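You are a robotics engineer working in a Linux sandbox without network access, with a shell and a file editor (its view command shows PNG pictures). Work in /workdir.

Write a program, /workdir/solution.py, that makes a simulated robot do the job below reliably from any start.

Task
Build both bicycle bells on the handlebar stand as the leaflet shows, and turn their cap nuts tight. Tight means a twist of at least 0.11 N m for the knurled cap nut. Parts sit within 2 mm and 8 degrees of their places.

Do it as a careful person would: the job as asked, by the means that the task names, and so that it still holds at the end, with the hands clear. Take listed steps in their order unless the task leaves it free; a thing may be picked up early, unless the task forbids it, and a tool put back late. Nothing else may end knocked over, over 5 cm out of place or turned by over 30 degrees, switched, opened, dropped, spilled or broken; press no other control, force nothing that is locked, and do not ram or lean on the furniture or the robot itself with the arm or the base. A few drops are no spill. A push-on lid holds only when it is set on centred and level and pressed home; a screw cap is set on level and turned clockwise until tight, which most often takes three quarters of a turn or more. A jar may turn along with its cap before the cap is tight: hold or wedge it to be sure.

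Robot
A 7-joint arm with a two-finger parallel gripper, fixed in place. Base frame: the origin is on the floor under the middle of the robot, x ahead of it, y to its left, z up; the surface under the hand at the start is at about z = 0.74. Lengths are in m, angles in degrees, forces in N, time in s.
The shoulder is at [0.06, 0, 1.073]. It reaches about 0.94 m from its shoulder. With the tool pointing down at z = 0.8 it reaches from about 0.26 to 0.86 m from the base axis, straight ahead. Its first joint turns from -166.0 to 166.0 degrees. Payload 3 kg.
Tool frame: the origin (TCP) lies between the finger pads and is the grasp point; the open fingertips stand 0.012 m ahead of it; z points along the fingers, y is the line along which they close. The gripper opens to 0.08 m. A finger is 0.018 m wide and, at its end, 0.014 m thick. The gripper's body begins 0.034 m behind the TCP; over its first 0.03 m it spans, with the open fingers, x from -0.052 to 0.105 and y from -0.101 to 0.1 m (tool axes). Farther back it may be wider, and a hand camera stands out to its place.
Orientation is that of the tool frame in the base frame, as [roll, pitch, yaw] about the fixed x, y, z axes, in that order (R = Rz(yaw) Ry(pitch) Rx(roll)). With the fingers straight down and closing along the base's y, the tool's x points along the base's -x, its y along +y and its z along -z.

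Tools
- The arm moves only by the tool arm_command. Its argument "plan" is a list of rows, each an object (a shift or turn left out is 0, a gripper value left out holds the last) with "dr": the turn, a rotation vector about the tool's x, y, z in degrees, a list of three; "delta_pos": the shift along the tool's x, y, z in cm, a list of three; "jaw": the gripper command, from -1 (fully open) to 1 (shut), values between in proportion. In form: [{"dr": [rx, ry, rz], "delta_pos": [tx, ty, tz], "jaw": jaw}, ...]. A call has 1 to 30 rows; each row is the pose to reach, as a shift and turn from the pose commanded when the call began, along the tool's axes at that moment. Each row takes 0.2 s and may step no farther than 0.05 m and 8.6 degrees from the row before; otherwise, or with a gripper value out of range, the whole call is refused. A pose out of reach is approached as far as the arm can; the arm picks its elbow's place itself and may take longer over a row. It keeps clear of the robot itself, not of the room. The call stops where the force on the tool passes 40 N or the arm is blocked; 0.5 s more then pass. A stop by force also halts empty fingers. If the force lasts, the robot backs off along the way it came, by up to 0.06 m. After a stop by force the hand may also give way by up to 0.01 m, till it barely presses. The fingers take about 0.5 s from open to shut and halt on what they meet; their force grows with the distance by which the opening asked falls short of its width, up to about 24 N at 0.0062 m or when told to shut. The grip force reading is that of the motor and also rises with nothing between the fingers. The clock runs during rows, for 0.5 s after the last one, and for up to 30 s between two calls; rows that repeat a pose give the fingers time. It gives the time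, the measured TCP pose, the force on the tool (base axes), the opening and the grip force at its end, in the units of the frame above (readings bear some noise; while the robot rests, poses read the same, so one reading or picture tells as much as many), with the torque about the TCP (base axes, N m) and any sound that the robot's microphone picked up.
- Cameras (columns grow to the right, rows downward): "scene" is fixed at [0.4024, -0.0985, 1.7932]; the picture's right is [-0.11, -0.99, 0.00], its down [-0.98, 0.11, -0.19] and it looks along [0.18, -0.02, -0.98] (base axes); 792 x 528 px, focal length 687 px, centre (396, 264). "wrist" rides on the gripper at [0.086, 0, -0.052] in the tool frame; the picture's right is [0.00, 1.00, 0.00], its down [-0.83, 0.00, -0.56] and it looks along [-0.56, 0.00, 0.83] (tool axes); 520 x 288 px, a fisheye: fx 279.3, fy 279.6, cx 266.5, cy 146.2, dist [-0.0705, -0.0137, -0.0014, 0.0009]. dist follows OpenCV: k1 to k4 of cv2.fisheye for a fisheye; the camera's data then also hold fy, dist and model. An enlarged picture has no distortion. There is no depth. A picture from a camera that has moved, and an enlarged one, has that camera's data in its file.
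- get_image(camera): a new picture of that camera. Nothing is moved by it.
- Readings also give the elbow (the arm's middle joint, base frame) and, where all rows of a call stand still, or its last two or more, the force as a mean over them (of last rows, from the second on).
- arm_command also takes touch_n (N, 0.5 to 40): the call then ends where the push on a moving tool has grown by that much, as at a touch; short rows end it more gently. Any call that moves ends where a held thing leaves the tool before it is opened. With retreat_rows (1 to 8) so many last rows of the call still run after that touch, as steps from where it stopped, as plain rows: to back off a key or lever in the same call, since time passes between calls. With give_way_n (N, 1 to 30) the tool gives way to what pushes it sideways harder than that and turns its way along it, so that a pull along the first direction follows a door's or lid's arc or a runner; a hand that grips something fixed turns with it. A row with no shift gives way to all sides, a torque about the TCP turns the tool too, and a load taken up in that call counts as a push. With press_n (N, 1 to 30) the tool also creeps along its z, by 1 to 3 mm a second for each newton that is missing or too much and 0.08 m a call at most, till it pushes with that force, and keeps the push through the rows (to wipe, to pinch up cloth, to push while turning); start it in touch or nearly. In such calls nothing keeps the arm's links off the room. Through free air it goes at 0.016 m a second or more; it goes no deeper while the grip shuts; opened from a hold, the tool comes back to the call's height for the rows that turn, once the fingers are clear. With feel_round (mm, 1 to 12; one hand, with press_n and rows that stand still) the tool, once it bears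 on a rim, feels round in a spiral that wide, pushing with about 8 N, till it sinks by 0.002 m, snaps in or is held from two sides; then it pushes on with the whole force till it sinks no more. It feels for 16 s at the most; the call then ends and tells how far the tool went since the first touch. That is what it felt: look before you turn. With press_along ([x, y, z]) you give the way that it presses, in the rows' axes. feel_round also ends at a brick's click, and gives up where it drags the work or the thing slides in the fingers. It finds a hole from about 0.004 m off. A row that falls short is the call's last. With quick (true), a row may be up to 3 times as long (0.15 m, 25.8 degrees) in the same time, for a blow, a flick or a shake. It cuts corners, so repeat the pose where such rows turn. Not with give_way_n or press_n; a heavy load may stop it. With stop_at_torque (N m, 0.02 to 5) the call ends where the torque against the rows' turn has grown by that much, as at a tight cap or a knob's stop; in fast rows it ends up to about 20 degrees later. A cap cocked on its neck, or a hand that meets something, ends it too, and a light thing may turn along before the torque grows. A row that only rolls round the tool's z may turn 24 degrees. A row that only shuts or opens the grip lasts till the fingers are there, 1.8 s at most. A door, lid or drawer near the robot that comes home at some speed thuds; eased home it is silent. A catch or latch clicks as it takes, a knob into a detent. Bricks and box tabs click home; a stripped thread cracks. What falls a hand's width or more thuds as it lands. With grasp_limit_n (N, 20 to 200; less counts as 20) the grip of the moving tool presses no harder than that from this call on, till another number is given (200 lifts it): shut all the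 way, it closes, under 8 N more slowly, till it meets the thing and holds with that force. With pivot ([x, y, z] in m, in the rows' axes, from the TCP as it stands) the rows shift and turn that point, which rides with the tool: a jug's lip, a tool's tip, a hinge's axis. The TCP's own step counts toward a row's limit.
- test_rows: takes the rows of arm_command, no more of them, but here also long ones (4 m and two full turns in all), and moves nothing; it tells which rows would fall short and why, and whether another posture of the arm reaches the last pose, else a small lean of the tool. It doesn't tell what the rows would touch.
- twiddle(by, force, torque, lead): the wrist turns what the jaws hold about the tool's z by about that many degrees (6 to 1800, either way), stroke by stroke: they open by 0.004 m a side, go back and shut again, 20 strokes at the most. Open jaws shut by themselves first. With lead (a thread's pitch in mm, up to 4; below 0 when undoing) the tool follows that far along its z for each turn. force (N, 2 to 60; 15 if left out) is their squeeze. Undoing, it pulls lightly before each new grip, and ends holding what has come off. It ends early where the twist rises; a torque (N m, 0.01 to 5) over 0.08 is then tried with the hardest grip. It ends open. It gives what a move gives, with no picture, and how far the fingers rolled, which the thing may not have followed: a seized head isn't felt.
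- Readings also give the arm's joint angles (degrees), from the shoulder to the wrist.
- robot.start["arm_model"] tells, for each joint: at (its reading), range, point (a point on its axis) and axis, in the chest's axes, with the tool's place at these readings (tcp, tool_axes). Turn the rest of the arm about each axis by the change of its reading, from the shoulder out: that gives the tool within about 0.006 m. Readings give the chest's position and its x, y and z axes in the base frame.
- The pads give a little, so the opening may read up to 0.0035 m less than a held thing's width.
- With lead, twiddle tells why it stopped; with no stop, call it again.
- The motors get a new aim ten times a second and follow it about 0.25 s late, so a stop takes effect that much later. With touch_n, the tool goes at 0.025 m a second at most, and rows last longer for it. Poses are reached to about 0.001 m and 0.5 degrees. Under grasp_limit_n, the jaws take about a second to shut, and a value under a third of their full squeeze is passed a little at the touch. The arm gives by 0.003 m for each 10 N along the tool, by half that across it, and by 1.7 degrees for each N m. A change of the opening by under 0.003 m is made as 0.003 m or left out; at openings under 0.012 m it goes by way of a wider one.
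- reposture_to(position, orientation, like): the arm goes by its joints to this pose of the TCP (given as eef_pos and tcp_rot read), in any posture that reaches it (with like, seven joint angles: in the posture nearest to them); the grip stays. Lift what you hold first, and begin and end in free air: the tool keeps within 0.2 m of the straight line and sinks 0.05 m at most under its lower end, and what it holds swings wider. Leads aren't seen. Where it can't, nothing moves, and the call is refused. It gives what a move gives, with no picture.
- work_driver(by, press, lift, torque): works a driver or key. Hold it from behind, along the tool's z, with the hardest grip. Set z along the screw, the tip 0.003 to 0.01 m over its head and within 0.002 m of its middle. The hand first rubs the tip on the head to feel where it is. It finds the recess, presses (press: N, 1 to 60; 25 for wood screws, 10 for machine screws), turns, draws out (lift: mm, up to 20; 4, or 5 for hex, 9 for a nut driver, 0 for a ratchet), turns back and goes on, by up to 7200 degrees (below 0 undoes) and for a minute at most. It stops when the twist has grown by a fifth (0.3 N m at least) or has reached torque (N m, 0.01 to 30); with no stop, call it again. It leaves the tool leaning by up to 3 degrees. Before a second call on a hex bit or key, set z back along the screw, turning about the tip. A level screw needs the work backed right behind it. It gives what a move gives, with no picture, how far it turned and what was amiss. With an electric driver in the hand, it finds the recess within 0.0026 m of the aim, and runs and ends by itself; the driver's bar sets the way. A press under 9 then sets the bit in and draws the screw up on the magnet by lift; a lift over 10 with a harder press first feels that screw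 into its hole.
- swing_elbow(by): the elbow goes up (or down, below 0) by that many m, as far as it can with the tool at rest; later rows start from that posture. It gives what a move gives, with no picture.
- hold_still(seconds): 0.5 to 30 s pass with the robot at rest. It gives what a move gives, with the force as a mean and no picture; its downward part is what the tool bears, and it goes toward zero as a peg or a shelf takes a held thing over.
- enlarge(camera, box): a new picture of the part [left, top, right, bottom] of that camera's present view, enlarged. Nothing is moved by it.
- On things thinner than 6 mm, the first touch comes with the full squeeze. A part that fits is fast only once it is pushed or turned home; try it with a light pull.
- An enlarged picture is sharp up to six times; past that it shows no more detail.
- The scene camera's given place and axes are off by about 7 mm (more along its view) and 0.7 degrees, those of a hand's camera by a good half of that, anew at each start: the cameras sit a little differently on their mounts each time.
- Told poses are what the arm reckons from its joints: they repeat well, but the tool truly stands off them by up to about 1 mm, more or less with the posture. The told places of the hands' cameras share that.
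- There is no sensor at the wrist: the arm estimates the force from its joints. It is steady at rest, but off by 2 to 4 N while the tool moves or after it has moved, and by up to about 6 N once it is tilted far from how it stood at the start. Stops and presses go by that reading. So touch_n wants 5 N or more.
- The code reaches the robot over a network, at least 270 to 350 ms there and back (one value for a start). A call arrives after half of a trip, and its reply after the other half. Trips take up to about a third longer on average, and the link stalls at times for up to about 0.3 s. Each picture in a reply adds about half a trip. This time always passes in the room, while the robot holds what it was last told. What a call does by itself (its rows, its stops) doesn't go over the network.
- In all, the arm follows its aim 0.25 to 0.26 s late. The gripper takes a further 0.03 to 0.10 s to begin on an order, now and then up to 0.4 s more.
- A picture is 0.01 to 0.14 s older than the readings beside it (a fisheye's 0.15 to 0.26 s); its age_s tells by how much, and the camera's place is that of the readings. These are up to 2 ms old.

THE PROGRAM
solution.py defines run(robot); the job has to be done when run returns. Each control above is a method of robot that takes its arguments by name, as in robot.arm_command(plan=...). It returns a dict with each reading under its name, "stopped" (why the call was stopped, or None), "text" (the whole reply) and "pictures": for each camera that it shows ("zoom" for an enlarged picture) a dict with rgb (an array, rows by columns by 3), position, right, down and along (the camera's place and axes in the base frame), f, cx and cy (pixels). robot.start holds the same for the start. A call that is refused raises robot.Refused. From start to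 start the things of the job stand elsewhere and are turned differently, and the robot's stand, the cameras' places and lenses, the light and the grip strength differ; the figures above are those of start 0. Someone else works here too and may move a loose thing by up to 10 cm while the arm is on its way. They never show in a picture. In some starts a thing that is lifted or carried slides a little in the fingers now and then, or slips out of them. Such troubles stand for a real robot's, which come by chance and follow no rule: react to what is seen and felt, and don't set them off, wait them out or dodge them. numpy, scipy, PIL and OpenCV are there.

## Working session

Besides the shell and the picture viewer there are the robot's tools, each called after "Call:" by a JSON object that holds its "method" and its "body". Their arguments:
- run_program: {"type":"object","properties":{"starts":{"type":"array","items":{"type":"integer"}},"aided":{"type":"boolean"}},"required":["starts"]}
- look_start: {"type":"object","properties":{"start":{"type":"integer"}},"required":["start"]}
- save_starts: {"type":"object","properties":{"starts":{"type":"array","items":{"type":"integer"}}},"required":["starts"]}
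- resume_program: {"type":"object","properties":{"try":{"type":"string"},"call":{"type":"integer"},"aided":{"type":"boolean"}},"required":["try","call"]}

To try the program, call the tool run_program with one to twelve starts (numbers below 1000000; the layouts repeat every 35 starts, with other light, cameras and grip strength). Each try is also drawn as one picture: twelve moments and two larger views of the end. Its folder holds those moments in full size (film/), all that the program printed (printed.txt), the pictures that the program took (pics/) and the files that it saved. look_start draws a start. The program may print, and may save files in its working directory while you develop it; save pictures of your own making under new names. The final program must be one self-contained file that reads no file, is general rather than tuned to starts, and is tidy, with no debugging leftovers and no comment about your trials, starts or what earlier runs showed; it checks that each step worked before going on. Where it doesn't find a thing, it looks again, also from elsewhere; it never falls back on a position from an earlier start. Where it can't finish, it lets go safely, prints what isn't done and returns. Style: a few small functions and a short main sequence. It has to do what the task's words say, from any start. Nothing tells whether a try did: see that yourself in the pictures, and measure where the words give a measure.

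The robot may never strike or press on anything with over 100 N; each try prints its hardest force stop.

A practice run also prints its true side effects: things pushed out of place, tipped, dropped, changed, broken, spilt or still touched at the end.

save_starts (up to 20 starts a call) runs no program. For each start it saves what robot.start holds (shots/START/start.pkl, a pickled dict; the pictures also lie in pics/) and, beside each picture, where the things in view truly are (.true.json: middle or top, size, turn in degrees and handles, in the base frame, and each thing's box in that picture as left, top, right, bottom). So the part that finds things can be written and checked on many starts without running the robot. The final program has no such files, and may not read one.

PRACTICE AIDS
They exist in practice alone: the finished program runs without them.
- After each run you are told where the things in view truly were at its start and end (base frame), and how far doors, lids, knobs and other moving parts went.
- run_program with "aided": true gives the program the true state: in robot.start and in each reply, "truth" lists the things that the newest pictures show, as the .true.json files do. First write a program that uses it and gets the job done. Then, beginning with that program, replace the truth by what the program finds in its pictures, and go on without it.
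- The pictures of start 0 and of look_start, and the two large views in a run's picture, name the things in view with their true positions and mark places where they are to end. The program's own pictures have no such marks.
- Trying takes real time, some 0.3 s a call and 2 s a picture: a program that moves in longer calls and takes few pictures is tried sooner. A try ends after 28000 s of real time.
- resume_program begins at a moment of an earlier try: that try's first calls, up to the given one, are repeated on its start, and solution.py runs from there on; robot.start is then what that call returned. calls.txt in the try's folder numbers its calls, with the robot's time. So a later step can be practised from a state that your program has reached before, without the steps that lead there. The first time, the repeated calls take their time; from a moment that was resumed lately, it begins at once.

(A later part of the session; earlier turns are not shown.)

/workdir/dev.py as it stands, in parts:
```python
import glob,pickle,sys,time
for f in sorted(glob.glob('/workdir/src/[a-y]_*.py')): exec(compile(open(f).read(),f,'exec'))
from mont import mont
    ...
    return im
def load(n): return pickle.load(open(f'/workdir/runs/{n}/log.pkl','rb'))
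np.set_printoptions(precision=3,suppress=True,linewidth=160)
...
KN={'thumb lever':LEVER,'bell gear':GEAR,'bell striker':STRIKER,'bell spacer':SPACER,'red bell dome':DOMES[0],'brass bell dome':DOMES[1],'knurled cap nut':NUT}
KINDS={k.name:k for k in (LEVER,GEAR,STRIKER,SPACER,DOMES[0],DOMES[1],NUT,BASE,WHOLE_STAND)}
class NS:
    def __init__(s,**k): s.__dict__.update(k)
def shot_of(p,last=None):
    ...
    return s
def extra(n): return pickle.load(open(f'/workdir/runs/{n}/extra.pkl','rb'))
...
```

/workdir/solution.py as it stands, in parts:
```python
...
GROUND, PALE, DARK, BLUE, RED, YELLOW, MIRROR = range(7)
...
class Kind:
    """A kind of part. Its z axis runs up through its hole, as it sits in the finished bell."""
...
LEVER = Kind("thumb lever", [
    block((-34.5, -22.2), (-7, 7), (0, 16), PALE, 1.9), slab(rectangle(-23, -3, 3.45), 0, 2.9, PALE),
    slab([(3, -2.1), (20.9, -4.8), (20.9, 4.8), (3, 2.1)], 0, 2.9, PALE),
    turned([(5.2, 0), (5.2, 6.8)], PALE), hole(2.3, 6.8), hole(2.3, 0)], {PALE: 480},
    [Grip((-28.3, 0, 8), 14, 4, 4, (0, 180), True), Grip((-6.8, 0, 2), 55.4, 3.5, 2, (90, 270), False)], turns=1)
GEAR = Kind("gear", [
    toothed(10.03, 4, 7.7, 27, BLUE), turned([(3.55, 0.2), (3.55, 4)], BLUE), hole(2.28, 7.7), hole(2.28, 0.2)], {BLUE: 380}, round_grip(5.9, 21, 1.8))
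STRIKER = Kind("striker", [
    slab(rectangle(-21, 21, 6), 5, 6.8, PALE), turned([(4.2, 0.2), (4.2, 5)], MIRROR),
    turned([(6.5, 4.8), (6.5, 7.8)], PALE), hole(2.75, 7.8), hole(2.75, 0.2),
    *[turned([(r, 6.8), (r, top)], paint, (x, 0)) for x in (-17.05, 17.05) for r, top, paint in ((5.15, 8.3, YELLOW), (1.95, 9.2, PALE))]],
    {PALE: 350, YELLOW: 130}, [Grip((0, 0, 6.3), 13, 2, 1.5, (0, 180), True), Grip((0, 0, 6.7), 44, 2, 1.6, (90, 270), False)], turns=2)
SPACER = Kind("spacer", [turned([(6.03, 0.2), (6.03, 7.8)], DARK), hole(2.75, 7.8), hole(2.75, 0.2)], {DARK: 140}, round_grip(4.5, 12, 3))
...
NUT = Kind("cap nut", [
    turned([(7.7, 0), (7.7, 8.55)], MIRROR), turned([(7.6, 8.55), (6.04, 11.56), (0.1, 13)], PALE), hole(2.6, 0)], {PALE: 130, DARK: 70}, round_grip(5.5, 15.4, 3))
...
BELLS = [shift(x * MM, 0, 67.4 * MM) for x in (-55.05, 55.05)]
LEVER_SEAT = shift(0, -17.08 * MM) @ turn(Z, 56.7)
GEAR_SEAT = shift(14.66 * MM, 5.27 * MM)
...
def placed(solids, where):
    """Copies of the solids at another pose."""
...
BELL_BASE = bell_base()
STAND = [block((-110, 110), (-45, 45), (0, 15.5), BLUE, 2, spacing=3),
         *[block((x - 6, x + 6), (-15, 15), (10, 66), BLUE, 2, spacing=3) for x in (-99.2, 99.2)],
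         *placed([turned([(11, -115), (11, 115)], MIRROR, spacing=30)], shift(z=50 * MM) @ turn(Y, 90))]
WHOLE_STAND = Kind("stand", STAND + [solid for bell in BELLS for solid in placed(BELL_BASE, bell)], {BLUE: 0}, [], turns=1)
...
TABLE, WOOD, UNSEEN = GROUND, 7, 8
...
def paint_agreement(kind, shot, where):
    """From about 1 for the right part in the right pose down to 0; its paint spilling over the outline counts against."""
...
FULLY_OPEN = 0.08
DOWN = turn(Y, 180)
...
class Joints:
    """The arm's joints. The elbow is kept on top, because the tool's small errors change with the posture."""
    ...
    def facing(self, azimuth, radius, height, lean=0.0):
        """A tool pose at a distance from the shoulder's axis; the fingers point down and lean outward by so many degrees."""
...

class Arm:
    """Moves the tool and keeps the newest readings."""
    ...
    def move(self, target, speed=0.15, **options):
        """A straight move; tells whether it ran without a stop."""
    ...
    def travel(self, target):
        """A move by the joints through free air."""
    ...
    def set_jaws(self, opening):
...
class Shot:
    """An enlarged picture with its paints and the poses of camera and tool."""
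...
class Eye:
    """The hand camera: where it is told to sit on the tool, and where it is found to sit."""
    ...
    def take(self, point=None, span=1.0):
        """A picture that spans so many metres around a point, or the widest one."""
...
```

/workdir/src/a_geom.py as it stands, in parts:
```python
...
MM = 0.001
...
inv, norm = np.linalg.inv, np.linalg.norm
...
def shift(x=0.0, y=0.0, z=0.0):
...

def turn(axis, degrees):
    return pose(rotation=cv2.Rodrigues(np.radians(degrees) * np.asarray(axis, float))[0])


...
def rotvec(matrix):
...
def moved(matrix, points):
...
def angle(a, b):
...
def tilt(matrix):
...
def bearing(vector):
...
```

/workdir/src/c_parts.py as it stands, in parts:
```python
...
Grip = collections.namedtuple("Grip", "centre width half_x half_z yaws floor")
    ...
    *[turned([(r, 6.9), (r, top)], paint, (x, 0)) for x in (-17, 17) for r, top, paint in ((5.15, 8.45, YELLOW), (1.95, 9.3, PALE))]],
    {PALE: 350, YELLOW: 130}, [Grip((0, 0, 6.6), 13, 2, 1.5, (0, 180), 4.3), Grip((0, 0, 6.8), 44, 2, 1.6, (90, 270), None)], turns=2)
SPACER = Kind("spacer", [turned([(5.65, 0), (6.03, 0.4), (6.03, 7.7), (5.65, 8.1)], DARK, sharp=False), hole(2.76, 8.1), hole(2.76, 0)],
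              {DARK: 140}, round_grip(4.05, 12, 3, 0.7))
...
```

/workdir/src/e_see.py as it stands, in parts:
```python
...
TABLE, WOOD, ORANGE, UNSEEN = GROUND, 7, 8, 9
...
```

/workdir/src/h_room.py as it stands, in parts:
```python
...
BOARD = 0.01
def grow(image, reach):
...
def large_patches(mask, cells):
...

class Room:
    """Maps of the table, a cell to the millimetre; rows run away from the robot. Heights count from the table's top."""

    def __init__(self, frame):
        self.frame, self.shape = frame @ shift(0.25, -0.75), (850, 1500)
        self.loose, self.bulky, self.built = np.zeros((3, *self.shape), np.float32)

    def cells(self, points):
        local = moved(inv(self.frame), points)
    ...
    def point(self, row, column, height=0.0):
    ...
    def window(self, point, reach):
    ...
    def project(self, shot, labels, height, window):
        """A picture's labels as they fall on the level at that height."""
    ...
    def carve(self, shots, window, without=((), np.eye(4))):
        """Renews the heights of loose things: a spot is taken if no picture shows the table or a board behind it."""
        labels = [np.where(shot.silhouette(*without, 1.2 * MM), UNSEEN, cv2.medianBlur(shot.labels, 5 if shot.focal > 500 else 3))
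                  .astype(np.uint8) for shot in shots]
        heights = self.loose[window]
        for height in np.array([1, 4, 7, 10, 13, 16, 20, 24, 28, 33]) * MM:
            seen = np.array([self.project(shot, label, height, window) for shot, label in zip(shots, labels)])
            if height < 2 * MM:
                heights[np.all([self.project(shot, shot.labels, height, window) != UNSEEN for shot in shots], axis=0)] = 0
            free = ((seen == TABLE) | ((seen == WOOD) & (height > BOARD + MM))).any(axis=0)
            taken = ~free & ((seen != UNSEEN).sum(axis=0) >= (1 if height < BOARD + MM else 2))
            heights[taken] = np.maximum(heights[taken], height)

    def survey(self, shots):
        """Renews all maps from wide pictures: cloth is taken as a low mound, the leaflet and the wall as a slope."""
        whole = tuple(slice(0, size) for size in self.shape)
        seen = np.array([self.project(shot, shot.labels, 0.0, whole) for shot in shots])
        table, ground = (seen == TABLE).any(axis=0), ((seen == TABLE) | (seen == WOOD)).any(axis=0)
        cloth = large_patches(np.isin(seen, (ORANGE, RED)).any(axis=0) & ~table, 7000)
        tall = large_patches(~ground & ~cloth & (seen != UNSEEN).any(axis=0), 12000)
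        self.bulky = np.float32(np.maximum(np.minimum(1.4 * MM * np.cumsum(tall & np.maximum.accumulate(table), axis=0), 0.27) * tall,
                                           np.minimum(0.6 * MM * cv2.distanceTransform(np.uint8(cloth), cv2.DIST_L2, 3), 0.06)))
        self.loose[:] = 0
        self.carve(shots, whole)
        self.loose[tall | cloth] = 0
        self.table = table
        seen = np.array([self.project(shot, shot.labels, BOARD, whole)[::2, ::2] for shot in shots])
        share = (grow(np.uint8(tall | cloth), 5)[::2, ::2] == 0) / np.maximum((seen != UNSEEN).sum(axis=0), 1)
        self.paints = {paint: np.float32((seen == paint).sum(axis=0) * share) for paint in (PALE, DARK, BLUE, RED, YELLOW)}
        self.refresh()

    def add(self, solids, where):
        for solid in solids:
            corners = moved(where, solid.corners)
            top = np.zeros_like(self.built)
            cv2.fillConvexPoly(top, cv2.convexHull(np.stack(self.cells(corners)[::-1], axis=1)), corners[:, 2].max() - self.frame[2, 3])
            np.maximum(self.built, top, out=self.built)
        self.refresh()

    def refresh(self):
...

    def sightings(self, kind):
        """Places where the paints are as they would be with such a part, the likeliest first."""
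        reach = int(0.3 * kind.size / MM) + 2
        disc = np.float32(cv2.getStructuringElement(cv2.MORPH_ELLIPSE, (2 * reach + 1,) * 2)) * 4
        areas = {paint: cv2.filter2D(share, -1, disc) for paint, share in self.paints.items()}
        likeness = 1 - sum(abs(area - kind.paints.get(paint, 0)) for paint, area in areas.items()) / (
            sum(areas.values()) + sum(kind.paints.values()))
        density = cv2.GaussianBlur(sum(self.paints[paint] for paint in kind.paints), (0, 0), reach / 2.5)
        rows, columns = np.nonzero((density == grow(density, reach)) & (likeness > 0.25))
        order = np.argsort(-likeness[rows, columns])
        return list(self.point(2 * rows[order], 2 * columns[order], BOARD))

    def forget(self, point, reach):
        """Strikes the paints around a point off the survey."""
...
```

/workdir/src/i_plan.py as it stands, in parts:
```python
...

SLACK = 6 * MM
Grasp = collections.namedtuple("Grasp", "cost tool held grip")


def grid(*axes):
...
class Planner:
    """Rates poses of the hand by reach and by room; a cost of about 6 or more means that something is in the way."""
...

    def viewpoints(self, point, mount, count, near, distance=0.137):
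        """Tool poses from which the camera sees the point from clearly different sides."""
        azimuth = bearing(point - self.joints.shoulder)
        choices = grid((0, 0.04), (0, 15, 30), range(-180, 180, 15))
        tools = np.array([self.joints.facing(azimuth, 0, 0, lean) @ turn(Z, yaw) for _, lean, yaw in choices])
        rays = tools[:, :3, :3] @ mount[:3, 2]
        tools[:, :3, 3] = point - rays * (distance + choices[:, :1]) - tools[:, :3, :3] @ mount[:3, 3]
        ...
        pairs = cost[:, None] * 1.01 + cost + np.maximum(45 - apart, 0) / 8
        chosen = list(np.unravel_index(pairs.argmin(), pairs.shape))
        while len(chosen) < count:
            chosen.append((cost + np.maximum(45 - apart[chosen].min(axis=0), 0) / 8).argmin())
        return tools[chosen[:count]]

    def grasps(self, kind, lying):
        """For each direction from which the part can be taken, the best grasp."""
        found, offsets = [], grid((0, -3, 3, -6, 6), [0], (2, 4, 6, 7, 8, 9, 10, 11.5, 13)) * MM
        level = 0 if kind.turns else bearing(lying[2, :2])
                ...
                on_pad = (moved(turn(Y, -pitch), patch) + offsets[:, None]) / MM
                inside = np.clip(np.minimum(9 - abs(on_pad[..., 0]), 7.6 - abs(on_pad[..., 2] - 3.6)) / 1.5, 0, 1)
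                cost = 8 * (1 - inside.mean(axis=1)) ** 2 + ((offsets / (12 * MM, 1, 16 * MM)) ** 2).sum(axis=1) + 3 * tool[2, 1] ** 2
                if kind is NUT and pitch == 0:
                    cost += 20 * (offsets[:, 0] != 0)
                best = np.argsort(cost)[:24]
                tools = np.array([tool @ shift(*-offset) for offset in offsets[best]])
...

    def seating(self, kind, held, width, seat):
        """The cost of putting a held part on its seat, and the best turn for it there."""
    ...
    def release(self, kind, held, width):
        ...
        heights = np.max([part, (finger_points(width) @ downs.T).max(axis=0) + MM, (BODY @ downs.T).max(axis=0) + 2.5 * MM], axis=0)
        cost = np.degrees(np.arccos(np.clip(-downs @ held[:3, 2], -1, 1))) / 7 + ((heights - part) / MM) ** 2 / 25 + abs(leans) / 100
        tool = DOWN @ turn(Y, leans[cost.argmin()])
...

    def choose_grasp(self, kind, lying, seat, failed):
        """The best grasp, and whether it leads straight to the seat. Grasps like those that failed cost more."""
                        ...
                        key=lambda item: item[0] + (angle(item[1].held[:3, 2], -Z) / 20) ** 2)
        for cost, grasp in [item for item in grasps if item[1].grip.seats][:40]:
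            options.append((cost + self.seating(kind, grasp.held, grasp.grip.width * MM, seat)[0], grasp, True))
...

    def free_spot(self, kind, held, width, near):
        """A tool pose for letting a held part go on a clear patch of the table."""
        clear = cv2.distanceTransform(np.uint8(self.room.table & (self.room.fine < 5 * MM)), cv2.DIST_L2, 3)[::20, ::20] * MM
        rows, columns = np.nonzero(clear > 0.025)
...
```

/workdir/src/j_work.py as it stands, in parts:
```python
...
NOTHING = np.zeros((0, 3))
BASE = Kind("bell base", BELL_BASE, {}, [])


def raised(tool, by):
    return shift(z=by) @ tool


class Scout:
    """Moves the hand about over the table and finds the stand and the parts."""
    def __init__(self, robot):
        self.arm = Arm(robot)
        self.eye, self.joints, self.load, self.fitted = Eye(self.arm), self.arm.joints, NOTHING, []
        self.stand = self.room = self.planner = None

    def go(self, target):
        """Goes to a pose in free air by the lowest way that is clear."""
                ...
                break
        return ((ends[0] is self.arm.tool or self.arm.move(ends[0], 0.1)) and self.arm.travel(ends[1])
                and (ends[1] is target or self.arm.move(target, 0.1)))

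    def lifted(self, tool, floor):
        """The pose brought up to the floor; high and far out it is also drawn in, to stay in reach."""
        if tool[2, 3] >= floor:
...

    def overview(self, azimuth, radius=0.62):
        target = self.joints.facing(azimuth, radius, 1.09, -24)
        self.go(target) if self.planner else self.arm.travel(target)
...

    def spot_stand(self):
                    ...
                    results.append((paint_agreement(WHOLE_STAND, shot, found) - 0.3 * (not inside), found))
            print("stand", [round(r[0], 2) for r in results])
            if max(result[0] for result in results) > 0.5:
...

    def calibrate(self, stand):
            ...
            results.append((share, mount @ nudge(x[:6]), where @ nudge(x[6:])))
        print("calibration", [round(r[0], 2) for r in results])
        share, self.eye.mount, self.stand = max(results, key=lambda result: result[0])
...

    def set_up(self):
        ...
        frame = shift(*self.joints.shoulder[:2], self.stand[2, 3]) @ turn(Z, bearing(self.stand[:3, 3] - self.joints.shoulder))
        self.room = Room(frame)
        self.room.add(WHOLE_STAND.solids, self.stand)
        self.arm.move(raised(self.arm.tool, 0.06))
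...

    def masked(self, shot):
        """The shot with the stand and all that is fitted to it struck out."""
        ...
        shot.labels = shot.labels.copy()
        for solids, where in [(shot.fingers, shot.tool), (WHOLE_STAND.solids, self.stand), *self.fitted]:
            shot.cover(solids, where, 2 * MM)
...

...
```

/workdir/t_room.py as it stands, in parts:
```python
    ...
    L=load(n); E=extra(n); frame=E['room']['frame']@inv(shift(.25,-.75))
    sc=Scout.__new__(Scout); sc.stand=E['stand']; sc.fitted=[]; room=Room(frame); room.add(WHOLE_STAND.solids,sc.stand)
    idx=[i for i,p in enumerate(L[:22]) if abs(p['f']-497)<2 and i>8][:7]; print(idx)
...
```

View /workdir/v/m.png

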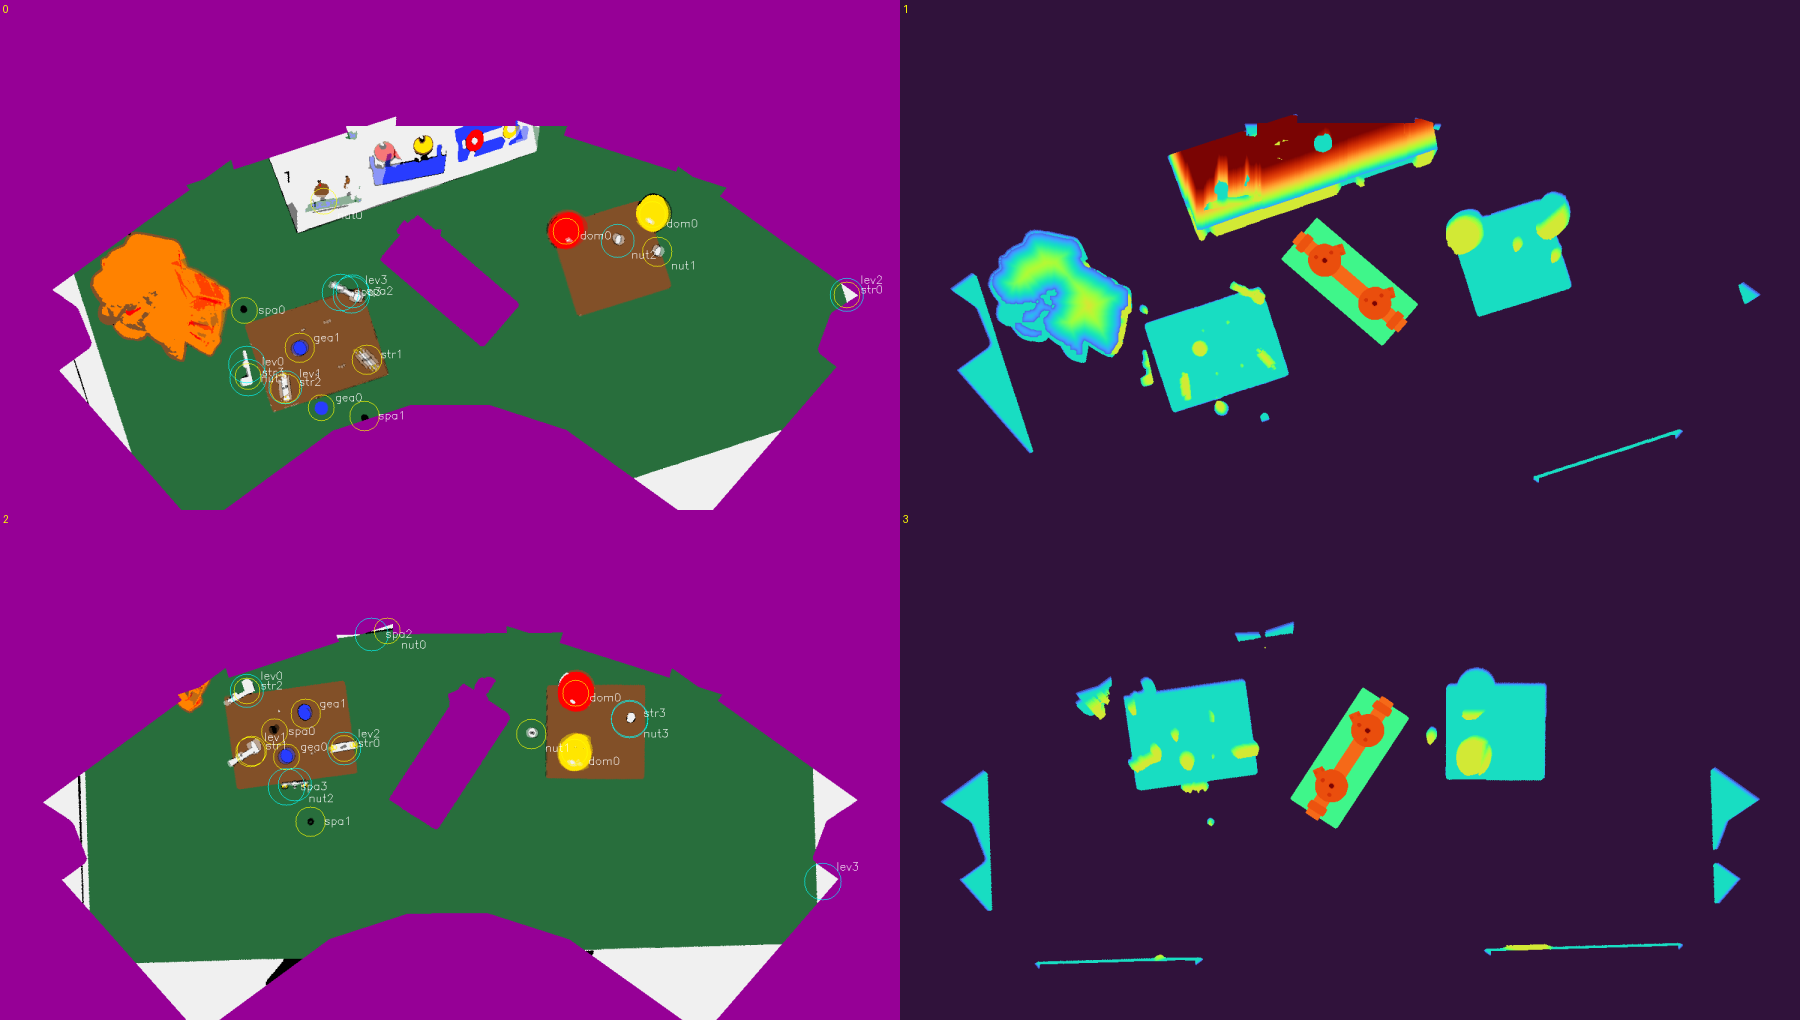

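```bash
cd /workdir
cat > build.py <<'E'
import glob,sys,re
parts=sorted(glob.glob('/workdir/src/[a-z]_*.py'))+['/workdir/'+a for a in sys.argv[1:]]
text='\n\n\n'.join(open(f).read().strip() for f in parts)+'\n'
if len(sys.argv)==1: text=''.join(l for l in text.splitlines(True) if not l.rstrip().endswith('#D'))
open('/workdir/solution.py','w').write(text)
E
python - <<'E'
s=open('src/h_room.py').read()
a=s.index('    def survey(self'); b=s.index('    def add(self')
s=s[:a]+'''    def survey(self, shots):
        """Renews all maps from wide pictures. Cloth counts as a low mound, and all beyond the table top as a slope."""
        whole = tuple(slice(0, size) for size in self.shape)
        seen = np.array([self.project(shot, shot.labels, 0.0, whole) for shot in shots])
        self.table = (seen == TABLE).any(axis=0)
        cloth = ndimage.binary_fill_holes(large_patches(np.isin(seen, (ORANGE, RED)).any(axis=0) & ~self.table, 7000))
        top = ndimage.binary_fill_holes(large_patches(self.table | (seen == WOOD).any(axis=0) | cloth | (self.built > 0), 100000))
        rows, columns = np.indices(self.shape)
        far = norm(self.point(rows, columns) - self.foot, axis=2) > 0.62
        self.bulky = np.maximum(np.minimum(1.4 * depth_inside(~top & far), 0.27), np.minimum(0.6 * depth_inside(cloth), 0.05))
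        self.carve(shots, whole)
        self.loose *= top & ~cloth
        seen = np.array([self.project(shot, shot.labels, BOARD, whole)[::2, ::2] for shot in shots])
        share = (grow(np.uint8(~top | cloth), 6)[::2, ::2] == 0) / np.maximum((seen != UNSEEN).sum(axis=0), 1)
        self.paints = {paint: np.float32((seen == paint).sum(axis=0) * share) for paint in (PALE, DARK, BLUE, RED, YELLOW)}
        self.refresh()

'''+s[b:]
s=s.replace('''class Room:''','''def depth_inside(mask):
    """How far each cell is from the mask's border."""
    return cv2.distanceTransform(np.uint8(mask), cv2.DIST_L2, 3) * MM


class Room:''')
s=s.replace('''    def __init__(self, frame):
        self.frame, self.shape = frame @ shift(0.25, -0.75), (850, 1500)
''','''    def __init__(self, frame):
        self.foot, self.frame, self.shape = frame[:3, 3], frame @ shift(0.25, -0.75), (850, 1500)
''')
s=s.replace('''heights[np.all([self.project(shot, shot.labels, height, window) != UNSEEN for shot in shots], axis=0)] = 0''',
'''heights[np.sum([self.project(shot, shot.labels, height, window) != UNSEEN for shot in shots], axis=0) >= 2] = 0''')
s=s.replace('''        self.carve(shots, whole)
''','''        self.loose[:] = 0
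        self.carve(shots, whole)
''')
s=s.replace('''    def sightings(self, kind):''','''    def settled(self, kind, where):
        """The part's pose, moved onto the table or the board if it is seen nearly there."""
        lowest = moved(where, kind.corners)[:, 2].min() - self.foot[2]
        gap = min(lowest, lowest - BOARD, key=abs)
        return raised(where, -gap) if abs(gap) < 3.5 * MM else where

    def sightings(self, kind):''')
open('src/h_room.py','w').write(s)

s=open('src/a_geom.py').read()
s=s.replace('''def turn(axis''','''def raised(matrix, by):
    return shift(z=by) @ matrix


def turn(axis''')
open('src/a_geom.py','w').write(s)

s=open('src/i_plan.py').read()
s=s.replace('''        return tools[chosen[:count]]
''','''        return tools[[index for index in chosen if cost[index] < 20]]
''')
s=s.replace('''        chosen = list(np.unravel_index(pairs.argmin(), pairs.shape))
        while len(chosen) < count:
            chosen.append((cost + np.maximum(45 - apart[chosen].min(axis=0), 0) / 8).argmin())
''','''        chosen = np.unravel_index(pairs.argmin(), pairs.shape)
''').replace("def viewpoints(self, point, mount, count, near, distance=0.137):","def viewpoints(self, point, mount, near, distance=0.137):").replace('"""Tool poses from which','"""Two tool poses from which')
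s=s.replace('''                if kind is NUT and pitch == 0:
''','''                if grip.floor is not None and abs(pitch) <= 36:
                    tips = grip.centre[2] + (moved(DOWN @ turn(Y, pitch), [(-9, 0, 12.4), (9, 0, 12.4)] - offsets[:, None] / MM))[..., 2]
                    cost += 2 * np.maximum(grip.floor - tips.min(axis=1), 0)
                if kind is NUT and pitch == 0:
''')
s=s.replace("if item[1].grip.seats]","if item[1].grip.floor is not None]")
s=s.replace("clear = cv2.distanceTransform(np.uint8(self.room.table & (self.room.fine < 5 * MM)), cv2.DIST_L2, 3)[::20, ::20] * MM","clear = depth_inside(self.room.table & (self.room.fine < 5 * MM))[::20, ::20]")
open('src/i_plan.py','w').write(s)

s=open('src/j_work.py').read()
s=s.replace('''BASE = Kind("bell base", BELL_BASE, {}, [])


def raised(tool, by):
    return shift(z=by) @ tool
''','''

class Bell:
    """One bell: the pose of its plate, and its model with the parts fitted so far."""

    def __init__(self, where):
        self.where, self.model = where, Kind("bell", BELL_BASE, {}, [])

    def add(self, kind, where):
        self.model = Kind("bell", self.model.solids + placed(kind.solids, inv(self.where) @ where), {}, [])

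    def blockers(self):
        return [(self.model.solids, self.where)]
''')
s=s.replace("self.eye, self.joints, self.load, self.fitted = Eye(self.arm), self.arm.joints, NOTHING, []","self.eye, self.joints, self.load, self.bells = Eye(self.arm), self.arm.joints, NOTHING, []")
s=s.replace('''                break
        return ((ends[0] is self.arm.tool or self.arm.move(ends[0], 0.1)) and self.arm.travel(ends[1])
                and (ends[1] is target or self.arm.move(target, 0.1)))
''','''                return ((ends[0] is self.arm.tool or self.arm.move(ends[0], 0.1)) and self.arm.travel(ends[1])
                        and (ends[1] is target or self.arm.move(target, 0.1)))
        print("  NO WAY to", target[:3, 3])  #D
        return False
''')
s=s.replace('''    def overview(self, azimuth, radius=0.62):
        target = self.joints.facing(azimuth, radius, 1.09, -24)''','''    def overview(self, azimuth, radius=0.62, lean=-24):
        target = self.joints.facing(azimuth, radius, 1.09, lean)''')
s=s.replace('''            print("stand", [round(r[0], 2) for r in results])''','''            print("stand", [round(float(r[0]), 2) for r in results])  #D''')
s=s.replace('''        print("calibration", [round(r[0], 2) for r in results])''','''        print("calibration", [round(float(r[0]), 2) for r in results])  #D''')
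s=s.replace('''        self.room = Room(frame)
''','''        self.room, self.bells = Room(frame), [Bell(self.stand @ bell) for bell in BELLS]
''')
s=s.replace("(WHOLE_STAND.solids, self.stand), *self.fitted]:","(STAND, self.stand), *[(bell.model.solids, bell.where) for bell in self.bells]]:")
a=s.index('    def survey(self')
s=s[:a]+'''    def survey(self, offset=0, radius=0.6):
        middle = bearing(self.room.frame[:3, 0])
        sweep = np.arange(-36, 37, 12) * (1 if bearing(self.arm.tool[:3, 3] - self.joints.shoulder) < middle else -1)
        self.room.survey([self.masked(self.overview(middle + offset + azimuth, radius, lean))
                          for azimuth, lean in zip(sweep, itertools.cycle((-8, -32)))])

    def examine(self, kind, guess):
        """Looks closely for a part near the guess. Returns its pose, or None."""
        for _ in range(2):
            shots = [self.eye.take(guess, kind.size + 0.06)
                     for view in self.planner.viewpoints(guess, self.eye.mount, self.arm.tool) if self.go(view)]
            if len(shots) < 2:
                return None
            where, share, agreement = find_pose(kind, shots, guess)
            middle = moved(where, kind.middle)
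            say(self, "examine", kind.name, guess, "share %.2f agree %.2f tilt %.0f" % (share, agreement, tilt(where)), middle)  #D
            if agreement < 0.3 or share < 0.1 or abs(middle - guess).max() > 0.06:
                return None
            if norm(middle - guess) < 0.02:
                break
            guess = middle
        if share < 0.25 or agreement < 0.55:
            return None
        self.room.carve([self.masked(shot) for shot in shots], self.room.window(guess, 75), (kind.solids, where))
        self.room.refresh()
        return where

    def find(self, kind, hints):
        """Finds a part: first at the hints, then where the survey shows one, then with new surveys from elsewhere."""
        for fresh in (None, (0, 0.6), (6, 0.68), (-6, 0.5)):
            if fresh:
                self.arm.set_jaws(FULLY_OPEN)
                self.survey(*fresh)
            for guess in ([] if fresh else hints) + self.room.sightings(kind)[:5]:
                where = self.examine(kind, guess)
                if where is not None:
                    return where
        return None
'''
open('src/j_work.py','w').write(s)
s=open('dev.py').read().replace("NUT,BASE,WHOLE","NUT,WHOLE").replace("for f in sorted(glob.glob('/workdir/src/[a-y]_*.py'))","def say(*a): print(*a[1:])\nfor f in sorted(glob.glob('/workdir/src/[a-z]_*.py'))"); open('dev.py','w').write(s)
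s=open('t_room.py').read().replace("sc.fitted=[]","sc.bells=[Bell(sc.stand@b) for b in BELLS]"); open('t_room.py','w').write(s)
E
cat > src/k_job.py <<'E'
# ---------------------------------------------------------------- building

# Each part's place over its bell's plate, and the height of the top of the pin that it goes on.
SEATS = {LEVER: (LEVER_SEAT, 9.2 * MM), GEAR: (GEAR_SEAT, 8.7 * MM), STRIKER: (shift(z=4 * MM), 35.6 * MM),
         SPACER: (shift(z=12 * MM), 35.6 * MM), DOMES[0]: (shift(z=5 * MM), 35.6 * MM), DOMES[1]: (shift(z=5 * MM), 35.6 * MM),
         NUT: (shift(z=28 * MM), 35.6 * MM)}
TOUCH = 6
TIGHT = 0.16


def held_pose(kind, shot, held, blockers=()):
    """Where a held part is now, in the tool's axes; it may have slid or turned between the pads."""
    where = shot.tool @ held
    found, share = refine(kind, [shot], where, (2, 1.5, 1, 0.7, 0.5, 0.4), (2, 0.7, 5), blockers)
    return inv(shot.tool) @ found, share


class Builder(Scout):
    """Takes the parts and fits them."""

    def holds(self, width):
        return width - 4.5 * MM < self.arm.opening < width + 2.5 * MM

    def let_go(self, opening):
        """Opens the fingers and draws them up."""
        self.arm.set_jaws(min(opening, FULLY_OPEN))
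        self.load = NOTHING
        self.arm.move(raised(self.arm.tool, 0.03), 0.05)

    def pick(self, kind, lying, grasp):
        """Takes a part and lifts it. Returns its pose in the tool's axes, or None."""
        width, tool = grasp.grip.width * MM, lying @ inv(grasp.held)
        way_up = Z - tool[:3, 1] * tool[2, 1]
        self.arm.set_jaws(width + SLACK)
        if not self.go(shift(*0.035 * way_up) @ tool):
            return None
        shot = self.eye.take(moved(lying, kind.middle), kind.size + 0.02)
        before = lying  #D
        lying, share = refine(kind, [shot], lying, (2, 1.5, 1, 0.7, 0.5), (2, 0.5, 1))
        say(self, " pre-grasp share %.2f agree %.2f" % (share, paint_agreement(kind, shot, lying)), (lying - before)[:3, 3] / MM)  #D
        if share < 0.2:
            return None
        tool = lying @ inv(grasp.held)
        self.arm.move(shift(*0.018 * way_up) @ tool, 0.06)
        self.arm.move(tool, 0.015, touch_n=TOUCH)
        say(self, " down miss", (self.arm.tool - tool)[:3, 3] / MM, "F", self.arm.reply["wrist_force"])  #D
        if norm((self.arm.tool - tool)[:3, 3]) > 3 * MM:
            self.let_go(width + SLACK)
            return None
        self.arm.set_jaws(0)
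        held = inv(self.arm.tool) @ lying
        held = shift(y=-moved(held, np.array(grasp.grip.centre) * MM)[1]) @ held
        say(self, " gripped %.1f" % (self.arm.opening / MM), "F", self.arm.reply["wrist_force"])  #D
        if not (self.holds(width) and self.arm.move(raised(self.arm.tool, 0.04), 0.04) and self.holds(width)):
            self.let_go(width + SLACK)
            return None
        self.room.forget(moved(lying, kind.middle), kind.size / 2)
        return self.look_in_hand(kind, held)

    def look_in_hand(self, kind, held, blockers=()):
        before = held  #D
        held, share = held_pose(kind, self.eye.take(moved(self.arm.tool @ held, kind.middle), kind.size + 0.02), held, blockers)
        say(self, " in hand share %.2f" % share, (moved(held, kind.middle) - moved(before, kind.middle)) / MM, np.degrees(rotvec(held @ inv(before))))  #D
        self.load = moved(held, kind.corners[::3])
        return held

    def look_at_bell(self, bell, blockers=()):
        """Brings a bell's pose up to date from where the hand is now, and returns the picture."""
        shot = self.eye.take(moved(bell.where, 0.012 * Z), 0.09)
        where, share = refine(bell.model, [shot], bell.where, (2, 1.5, 1, 0.7, 0.5), (2, 0.5, 0.3), blockers)
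        say(self, " bell share %.2f" % share, (where - bell.where)[:3, 3] / MM)  #D
        bell.where = where
        return shot

    def set_down(self, kind, held, width):
        """Lets the held part go, as upright as can be, on a free patch of the table."""
        tool = self.planner.free_spot(kind, held, width, self.arm.tool[:3, 3])
        if self.go(raised(tool, 0.035)) and self.arm.move(raised(tool, 0.008), 0.06):
            self.arm.move(tool, 0.01, touch_n=TOUCH)
        spot = moved(self.arm.tool @ held, kind.middle)
        say(self, " set down", spot, "miss", (self.arm.tool - tool)[:3, 3] / MM, "tilt %.0f" % tilt(self.arm.tool @ held))  #D
        self.let_go(width + 2 * SLACK)
        return spot

    def insert(self, kind, held, width, bell):
        """Sets the held part on its pin and pushes it home."""
        seat, pin_top = SEATS[kind]
        cost, goal = self.planner.seating(kind, held, width, bell.where @ seat)
        seat, hover = inv(bell.where) @ goal, pin_top - seat[2, 3]
        if not self.go(raised(goal, hover + 0.008) @ inv(held)):
            return False
        held = self.look_in_hand(kind, held, bell.blockers())
        self.look_at_bell(bell, [(kind.solids, self.arm.tool @ held)])
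        tool = bell.where @ seat @ inv(held)
        self.arm.move(raised(tool, hover + 0.002), 0.03)
        self.arm.move(raised(tool, -6 * MM), 0.01, touch_n=TOUCH)
        say(self, " insert cost %.1f miss" % cost, (self.arm.tool - tool)[:3, 3] / MM, "F", self.arm.reply["wrist_force"], self.arm.reply["stopped"])  #D
        return True

    def tighten(self):
        for _ in range(4):
            self.arm.note(self.arm.robot.twiddle(by=900, force=15, torque=TIGHT, lead=0.8))
            print(self.arm.reply["text"], {k: v for k, v in self.arm.reply.items() if k not in ("text", "pictures")})  #D
            if self.arm.reply["stopped"]:
                break

    def seated(self, kind, bell):
        """Whether the part is seen on its seat; if so, it becomes a part of the bell."""
        seat = bell.where @ SEATS[kind][0]
        shot = self.look_at_bell(bell, [(kind.solids, seat)])
        seat = bell.where @ SEATS[kind][0]
        where, share = refine(kind, [shot], seat, (3, 2, 1.5, 1, 0.7, 0.5), (3, 1, 5), bell.blockers())
        say(self, " seated share %.2f" % share, (inv(seat) @ where)[:3, 3] / MM, np.degrees(rotvec(inv(seat) @ where)))  #D
        bell.add(kind, where)
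        self.room.add(kind.solids, where)
        return True

    def mount(self, kind, bell):
        """Gets one part onto a bell, with as many tries as that takes."""
        hints, failed = [], []
        for _ in range(6):
            lying = self.find(kind, hints)
            if lying is None:
                return False
            hints = [moved(lying, kind.middle)]
            cost, grasp, direct = self.planner.choose_grasp(kind, self.room.settled(kind, lying), bell.where @ SEATS[kind][0], failed)
            if grasp is None:
                return False
            width = grasp.grip.width * MM
            say(self, " grasp cost %.1f own %.1f" % (cost, grasp.cost), direct, "w %.0f lean %.0f pitch %.0f" % (width / MM, 180 - tilt(grasp.tool), angle(grasp.held[:3, 2], -Z)), moved(grasp.held, np.array(grasp.grip.centre) * MM) / MM)  #D
            held = self.pick(kind, lying, grasp)
            if held is None:
                failed.append(grasp.tool)
            elif direct and self.insert(kind, held, width, bell):
                if kind is NUT:
                    self.tighten()
                self.let_go(width + SLACK)
                if self.seated(kind, bell):
                    return True
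            else:
                hints, failed = [self.set_down(kind, held, width)], []
        return False
E
cat > src/z_run.py <<'E'
def run(robot):
    builder = Builder(robot)
    builder.set_up()
    steps = [(kind, side) for pair in ([LEVER] * 2, [GEAR] * 2, [STRIKER] * 2, [SPACER] * 2, DOMES, [NUT] * 2) for side, kind in enumerate(pair)]
    for done, (kind, side) in enumerate(steps):
        if not builder.mount(kind, builder.bells[side]):
            print("Not done:", ", ".join(f"{kind.name} of the {('left', 'right')[side]} bell" for kind, side in steps[done:]))
            break
    builder.arm.move(raised(builder.arm.tool, 0.08))
E
cat > x/debug.py <<'E'
import pickle,time,sys,traceback
LOG=[]; OUT=open('trace.txt','w'); BUILDER=[]
_print=print
def print(*a,loud=False):
    _print(*a,file=OUT); OUT.flush()
    if loud or str(a[0]).startswith('Not done'): _print(*a)
def say(who,*a,loud=False):
    print('%4.0f #%d'%(who.arm.reply['time_s'],len(LOG)-1),*[np.round(v,3 if abs(np.array(v)).max()<1.1 and abs(v[-1]-.78)<.1 else 1) if isinstance(v,(np.ndarray,list)) else v for v in a],loud=loud)
def _wrap():
    init=Shot.__init__
    def new(self,picture,eye):
        init(self,picture,eye)
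        self.n=len(LOG)
        LOG.append(dict({k:v for k,v in picture.items() if k!='rgb'},jpg=cv2.imencode('.png',picture['rgb'])[1],grip=eye.arm.opening,tcp=(self.tool[:3,3],self.tool[:3,:3]),q=eye.arm.angles,t=eye.arm.reply['time_s'],told_mount=eye.told_mount,mount=eye.mount,table=eye.table,fits=[]))
    Shot.__init__=new
    global refine
    old=refine
    def refine(kind,shots,where,reaches,*a,**k):
        r=old(kind,shots,where,reaches,*a,**k)
        if sys._getframe(1).f_code.co_name not in('find_pose','<genexpr>'):
            for s in shots: LOG[s.n]['fits'].append((kind.name,where,r[0],r[1],s.camera))
        return r
    global find_pose
    oldf=find_pose
    def find_pose(kind,shots,guess,*a,**k):
        r=oldf(kind,shots,guess,*a,**k)
        for s in shots: LOG[s.n]['fits'].append((kind.name,shift(*guess),r[0],r[1],s.camera))
        return r
    note=Arm.note
    def n2(self,reply):
        ok=note(self,reply)
        if not ok and 'force on the tool changed' not in reply['stopped']: print('  STOP t=%.0f'%reply['time_s'],reply['stopped'][:200])
        for l in reply['text'].split('\n'):
            if any(w in l for w in('leant','sound','thud','click','crack','heard','short')) and not l.startswith('stopped'): print('  NOTE t=%.0f'%reply['time_s'],l[:150])
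        return ok
    Arm.note=n2
    binit=Builder.__init__
    def b2(self,robot): binit(self,robot); BUILDER.append(self)
    Builder.__init__=b2
_wrap()
np.set_printoptions(precision=4,suppress=True,linewidth=160)
_run=run
def run(robot):
    t0=time.process_time()
    try: _run(robot)
    except Exception: print(traceback.format_exc()[-900:],loud=True)
    finally:
        s=BUILDER[0]; print('end t=%.0f cpu %.0f shots %d'%(s.arm.reply['time_s'],time.process_time()-t0,len(LOG)),loud=True)
        pickle.dump(LOG,open('log.pkl','wb'))
        pickle.dump(dict(stand=s.stand,room={k:v for k,v in s.room.__dict__.items() if k in('frame',)},start={k:v for k,v in robot.start.items() if k!='pictures'}),open('extra.pkl','wb'))
E
python - <<'E'
s=open('/workdir/dev.py').read()
s=s.replace("def load(n): return pickle.load(open(f'/workdir/runs/{n}/log.pkl','rb'))","""class Lazy(dict):
    def __missing__(s,k):
        if k=='rgb': return cv2.imdecode(s['jpg'],1)
        raise KeyError(k)
def load(n): return [Lazy(p) for p in pickle.load(open(f'/workdir/runs/{n}/log.pkl','rb'))]""")
s=s.replace("class NS:","KINDS['bell']=Kind('bell',BELL_BASE,{},[])\nclass NS:")
open('/workdir/dev.py','w').write(s)
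E
cat > t_plan.py <<'E'
from dev import *
n=sys.argv[1]; L=load(n); E=extra(n); frame=E['room']['frame']@inv(shift(.25,-.75))
sc=Scout.__new__(Scout); sc.stand=E['stand']; sc.bells=[Bell(sc.stand@b) for b in BELLS]; room=Room(frame); room.add(WHOLE_STAND.solids,sc.stand)
idx=[i for i,p in enumerate(L[:22]) if abs(p['f']-497)<2 and i>8][:7]
t=time.time(); room.survey([sc.masked(shot_of(L[i],L[idx[-1]])) for i in idx]); print('survey',time.time()-t)
P=Planner(Joints(E['start']),room)
for i in range(idx[-1]+1,len(L)-1,2):
    f=L[i]['fits'][0]; k=KINDS[f[0]]
    if f[3]<.3: continue
    S=[shot_of(L[j]) for j in (i,i+1)]; w,sh,ag=find_pose(k,S,f[1][:3,3])
    if ag<.55: continue
    room.carve([sc.masked(s) for s in S],room.window(f[1][:3,3],75),(k.solids,w)); room.refresh(); t=time.time()
    cost,g,direct=P.choose_grasp(k,room.settled(k,w),sc.bells[0].where@SEATS[k][0],[])
    print(i,k.name,'tilt %.0f cost %.1f own %.1f'%(tilt(w),cost,g.cost),direct,"w %.0f lean %.0f pitch %.0f" % (g.grip.width, 180 - tilt(g.tool), angle(g.held[:3, 2], -Z)), moved(g.held, np.array(g.grip.centre) * MM) / MM,'t %.1f'%(time.time()-t),'' if direct else tilt(P.free_spot(k,g.held,g.grip.width*MM,w[:3,3])@g.held).round())
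E
export OMP_NUM_THREADS=1 OPENBLAS_NUM_THREADS=1; (python t_plan.py 010_start0 > o1.txt 2>&1 & python t_plan.py 010_start21 > o2.txt 2>&1; wait); cat o1.txt o2.txt
```

```text
survey 0.7664823532104492
15 thumb lever tilt 90 cost 16.9 own 2.9 False w 55 lean 4 pitch 92 [0. 0. 9.] t 0.1 41.0
21 gear tilt 179 cost 30.8 own 9.7 False w 20 lean 47 pitch 132 [-3. -0.  9.] t 1.7 96.0
23 gear tilt 0 cost 1.8 own 1.7 True w 20 lean 0 pitch 0 [-0.  0. 10.] t 1.6 
25 striker tilt 1 cost 7.2 own 0.2 False w 44 lean 1 pitch 0 [0. 0. 7.] t 1.0 0.0
27 striker tilt 1 cost 7.2 own 0.2 False w 44 lean 1 pitch 0 [0. 0. 7.] t 1.0 0.0
29 spacer tilt 1 cost 2.0 own 1.9 True w 12 lean 1 pitch 0 [ 0. -0. 10.] t 1.6 
31 spacer tilt 1 cost 2.0 own 2.0 True w 12 lean 1 pitch 0 [ 6. -0.  9.] t 1.6 
33 red dome tilt 16 cost 0.6 own 0.5 True w 58 lean 12 pitch 4 [ 6. -0.  7.] t 1.6 
35 brass dome tilt 18 cost 1.5 own 0.5 True w 58 lean 10 pitch 20 [-3.  0.  8.] t 1.7 
37 cap nut tilt 1 cost 1.1 own 1.0 True w 15 lean 1 pitch 0 [-0.  0.  9.] t 1.6 
39 cap nut tilt 2 cost 1.1 own 1.0 True w 15 lean 2 pitch 0 [0. 0. 9.] t 1.6 
survey 0.8059473037719727
15 thumb lever tilt 0 cost 0.2 own 0.1 True w 14 lean 0 pitch 0 [0. 0. 6.] t 1.0 
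19 gear tilt 1 cost 1.7 own 1.7 True w 20 lean 1 pitch 0 [-0.  0. 10.] t 1.6 
21 gear tilt 33 cost 1.8 own 1.7 True w 20 lean 33 pitch 0 [-3.  0. 10.] t 1.4 
23 striker tilt 1 cost 7.2 own 0.2 False w 44 lean 1 pitch 0 [0. 0. 7.] t 1.0 0.0
27 spacer tilt 2 cost 1.4 own 1.4 True w 12 lean 2 pitch 0 [-6. -0.  9.] t 1.6 
29 spacer tilt 0 cost 1.3 own 1.3 True w 12 lean 0 pitch 0 [ 0. -0.  9.] t 1.6 
31 red dome tilt 2 cost 0.7 own 0.3 True w 58 lean 11 pitch 12 [-3. -0.  7.] t 1.6 
33 brass dome tilt 1 cost 0.5 own 0.4 True w 58 lean 1 pitch 0 [-0. -0.  8.] t 1.6 
37 cap nut tilt 0 cost 1.1 own 1.0 True w 15 lean 4 pitch 4 [-0.  0.  9.] t 1.6 
```

```bash
cd /workdir && python - <<'E'
s=open('src/c_parts.py').read()
s=s.replace("""{PALE: 350, YELLOW: 130}, [Grip((0, 0, 6.3), 13, 2, 1.5, (0, 180), True),""","XX")
s=s.replace("""{PALE: 350, YELLOW: 130}, [Grip((0, 0, 6.6), 13, 2, 1.5, (0, 180), 4.3), Grip((0, 0, 6.8), 44, 2, 1.6, (90, 270), None)], turns=2)""",
"""{PALE: 350, YELLOW: 130},
    [*[Grip((x, 0, 5.9), 12, 7.5, 1, (0, 180), 0.7) for x in (-12.5, 12.5)], Grip((0, 0, 6.8), 44, 2, 1.6, (90, 270), None)], turns=2)""")
open('src/c_parts.py','w').write(s)
s=open('src/i_plan.py').read()
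s=s.replace("grid((0, -3, 3, -6, 6), [0], (2, 4, 6, 7, 8, 9, 10, 11.5, 13)) * MM","grid((0, -2, 2, -4, 4, -5.5, 5.5, -7, 7), [0], (2, 4, 6, 7, 8, 9, 10, 11)) * MM")
s=s.replace("7.6 - abs(on_pad[..., 2] - 3.6)","8 - abs(on_pad[..., 2] - 4)")
s=s.replace("best = np.argsort(cost)[:24]","cost += np.maximum(self.room.foot[2] + 0.5 * MM - moved(tool, TIPS * MM - offsets[:, None])[..., 2].min(axis=1), 0) * 3 / MM\n                best = np.argsort(cost)[:24]")
s=s.replace("[(-9, 0, 12.4), (9, 0, 12.4)] - offsets","TIPS - offsets")
s=s.replace("SLACK = 6 * MM\n","SLACK = 6 * MM\nTIPS = np.array([(-9, 0, 12.4), (9, 0, 12.4)])\n")
s=s.replace('''        cost = np.degrees(np.arccos(np.clip(-downs @ held[:3, 2], -1, 1))) / 7 + ((heights - part) / MM) ** 2 / 25 + abs(leans) / 100''',
'''        tilts = np.degrees(np.arccos(np.clip(-downs @ held[:3, 2], -1, 1)))
        cost = np.interp(tilts, (0, 25, 50, 180), (0, 2.5, 11, 28)) + ((heights - part) / MM) ** 2 / 25 + abs(leans) / 100''')
open('src/i_plan.py','w').write(s)
E
export OMP_NUM_THREADS=1 OPENBLAS_NUM_THREADS=1; (python t_plan.py 010_start0 > o1.txt 2>&1 & python t_plan.py 010_start3 > o2.txt 2>&1; wait); cat o1.txt o2.txt; python build.py x/debug.py
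```

```text
survey 0.7540318965911865
15 thumb lever tilt 90 cost 14.1 own 2.8 False w 55 lean 15 pitch 76 [ 2. -0. 11.] t 0.1 25.0
21 gear tilt 179 cost 31.7 own 7.6 False w 20 lean 51 pitch 128 [-7.  0. 11.] t 1.7 94.0
23 gear tilt 0 cost 0.9 own 0.7 True w 20 lean 0 pitch 0 [ 2. -0. 10.] t 1.6 
25 striker tilt 1 cost 0.4 own 0.3 True w 12 lean 1 pitch 0 [-0. -0.  8.] t 1.0 
27 striker tilt 1 cost 0.4 own 0.3 True w 12 lean 1 pitch 0 [-0. -0.  8.] t 1.0 
29 spacer tilt 1 cost 1.3 own 1.3 True w 12 lean 1 pitch 0 [ 0. -0. 10.] t 1.6 
31 spacer tilt 1 cost 1.5 own 1.4 True w 12 lean 4 pitch 4 [ 0. -0. 10.] t 1.6 
33 red dome tilt 16 cost 0.5 own 0.4 True w 58 lean 12 pitch 4 [ 2. -0.  8.] t 1.6 
35 brass dome tilt 18 cost 1.4 own 0.3 True w 58 lean 5 pitch 20 [-2. -0.  8.] t 1.6 
37 cap nut tilt 1 cost 0.7 own 0.6 True w 15 lean 1 pitch 0 [-0.  0.  9.] t 1.6 
39 cap nut tilt 2 cost 0.7 own 0.6 True w 15 lean 2 pitch 0 [0. 0. 9.] t 1.6 
survey 0.7498078346252441
15 thumb lever tilt 90 cost 12.9 own 2.1 False w 55 lean 43 pitch 48 [-7.  0. 10.] t 0.1 24.0
19 gear tilt 1 cost 1.0 own 0.8 True w 20 lean 5 pitch 4 [ 4.  0. 10.] t 1.6 
21 gear tilt 1 cost 0.9 own 0.7 True w 20 lean 1 pitch 0 [ 2. -0. 10.] t 1.6 
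23 striker tilt 17 cost 6.0 own 5.3 True w 12 lean 7 pitch 16 [ 0. -0. 11.] t 1.0 
25 striker tilt 170 cost 29.3 own 2.0 False w 44 lean 2 pitch 168 [ 0.  0. 11.] t 1.0 115.0
27 spacer tilt 0 cost 1.0 own 0.9 True w 12 lean 0 pitch 0 [ 2. -0.  9.] t 1.6 
31 red dome tilt 2 cost 0.3 own 0.2 True w 58 lean 2 pitch 0 [0. 0. 7.] t 1.6 
33 brass dome tilt 17 cost 0.6 own 0.4 True w 58 lean 9 pitch 8 [-0.  0.  7.] t 1.7 
35 cap nut tilt 1 cost 0.7 own 0.6 True w 15 lean 1 pitch 0 [-0.  0.  9.] t 1.7 
37 cap nut tilt 2 cost 0.7 own 0.6 True w 15 lean 2 pitch 0 [-0.  0.  9.] t 1.7 
```

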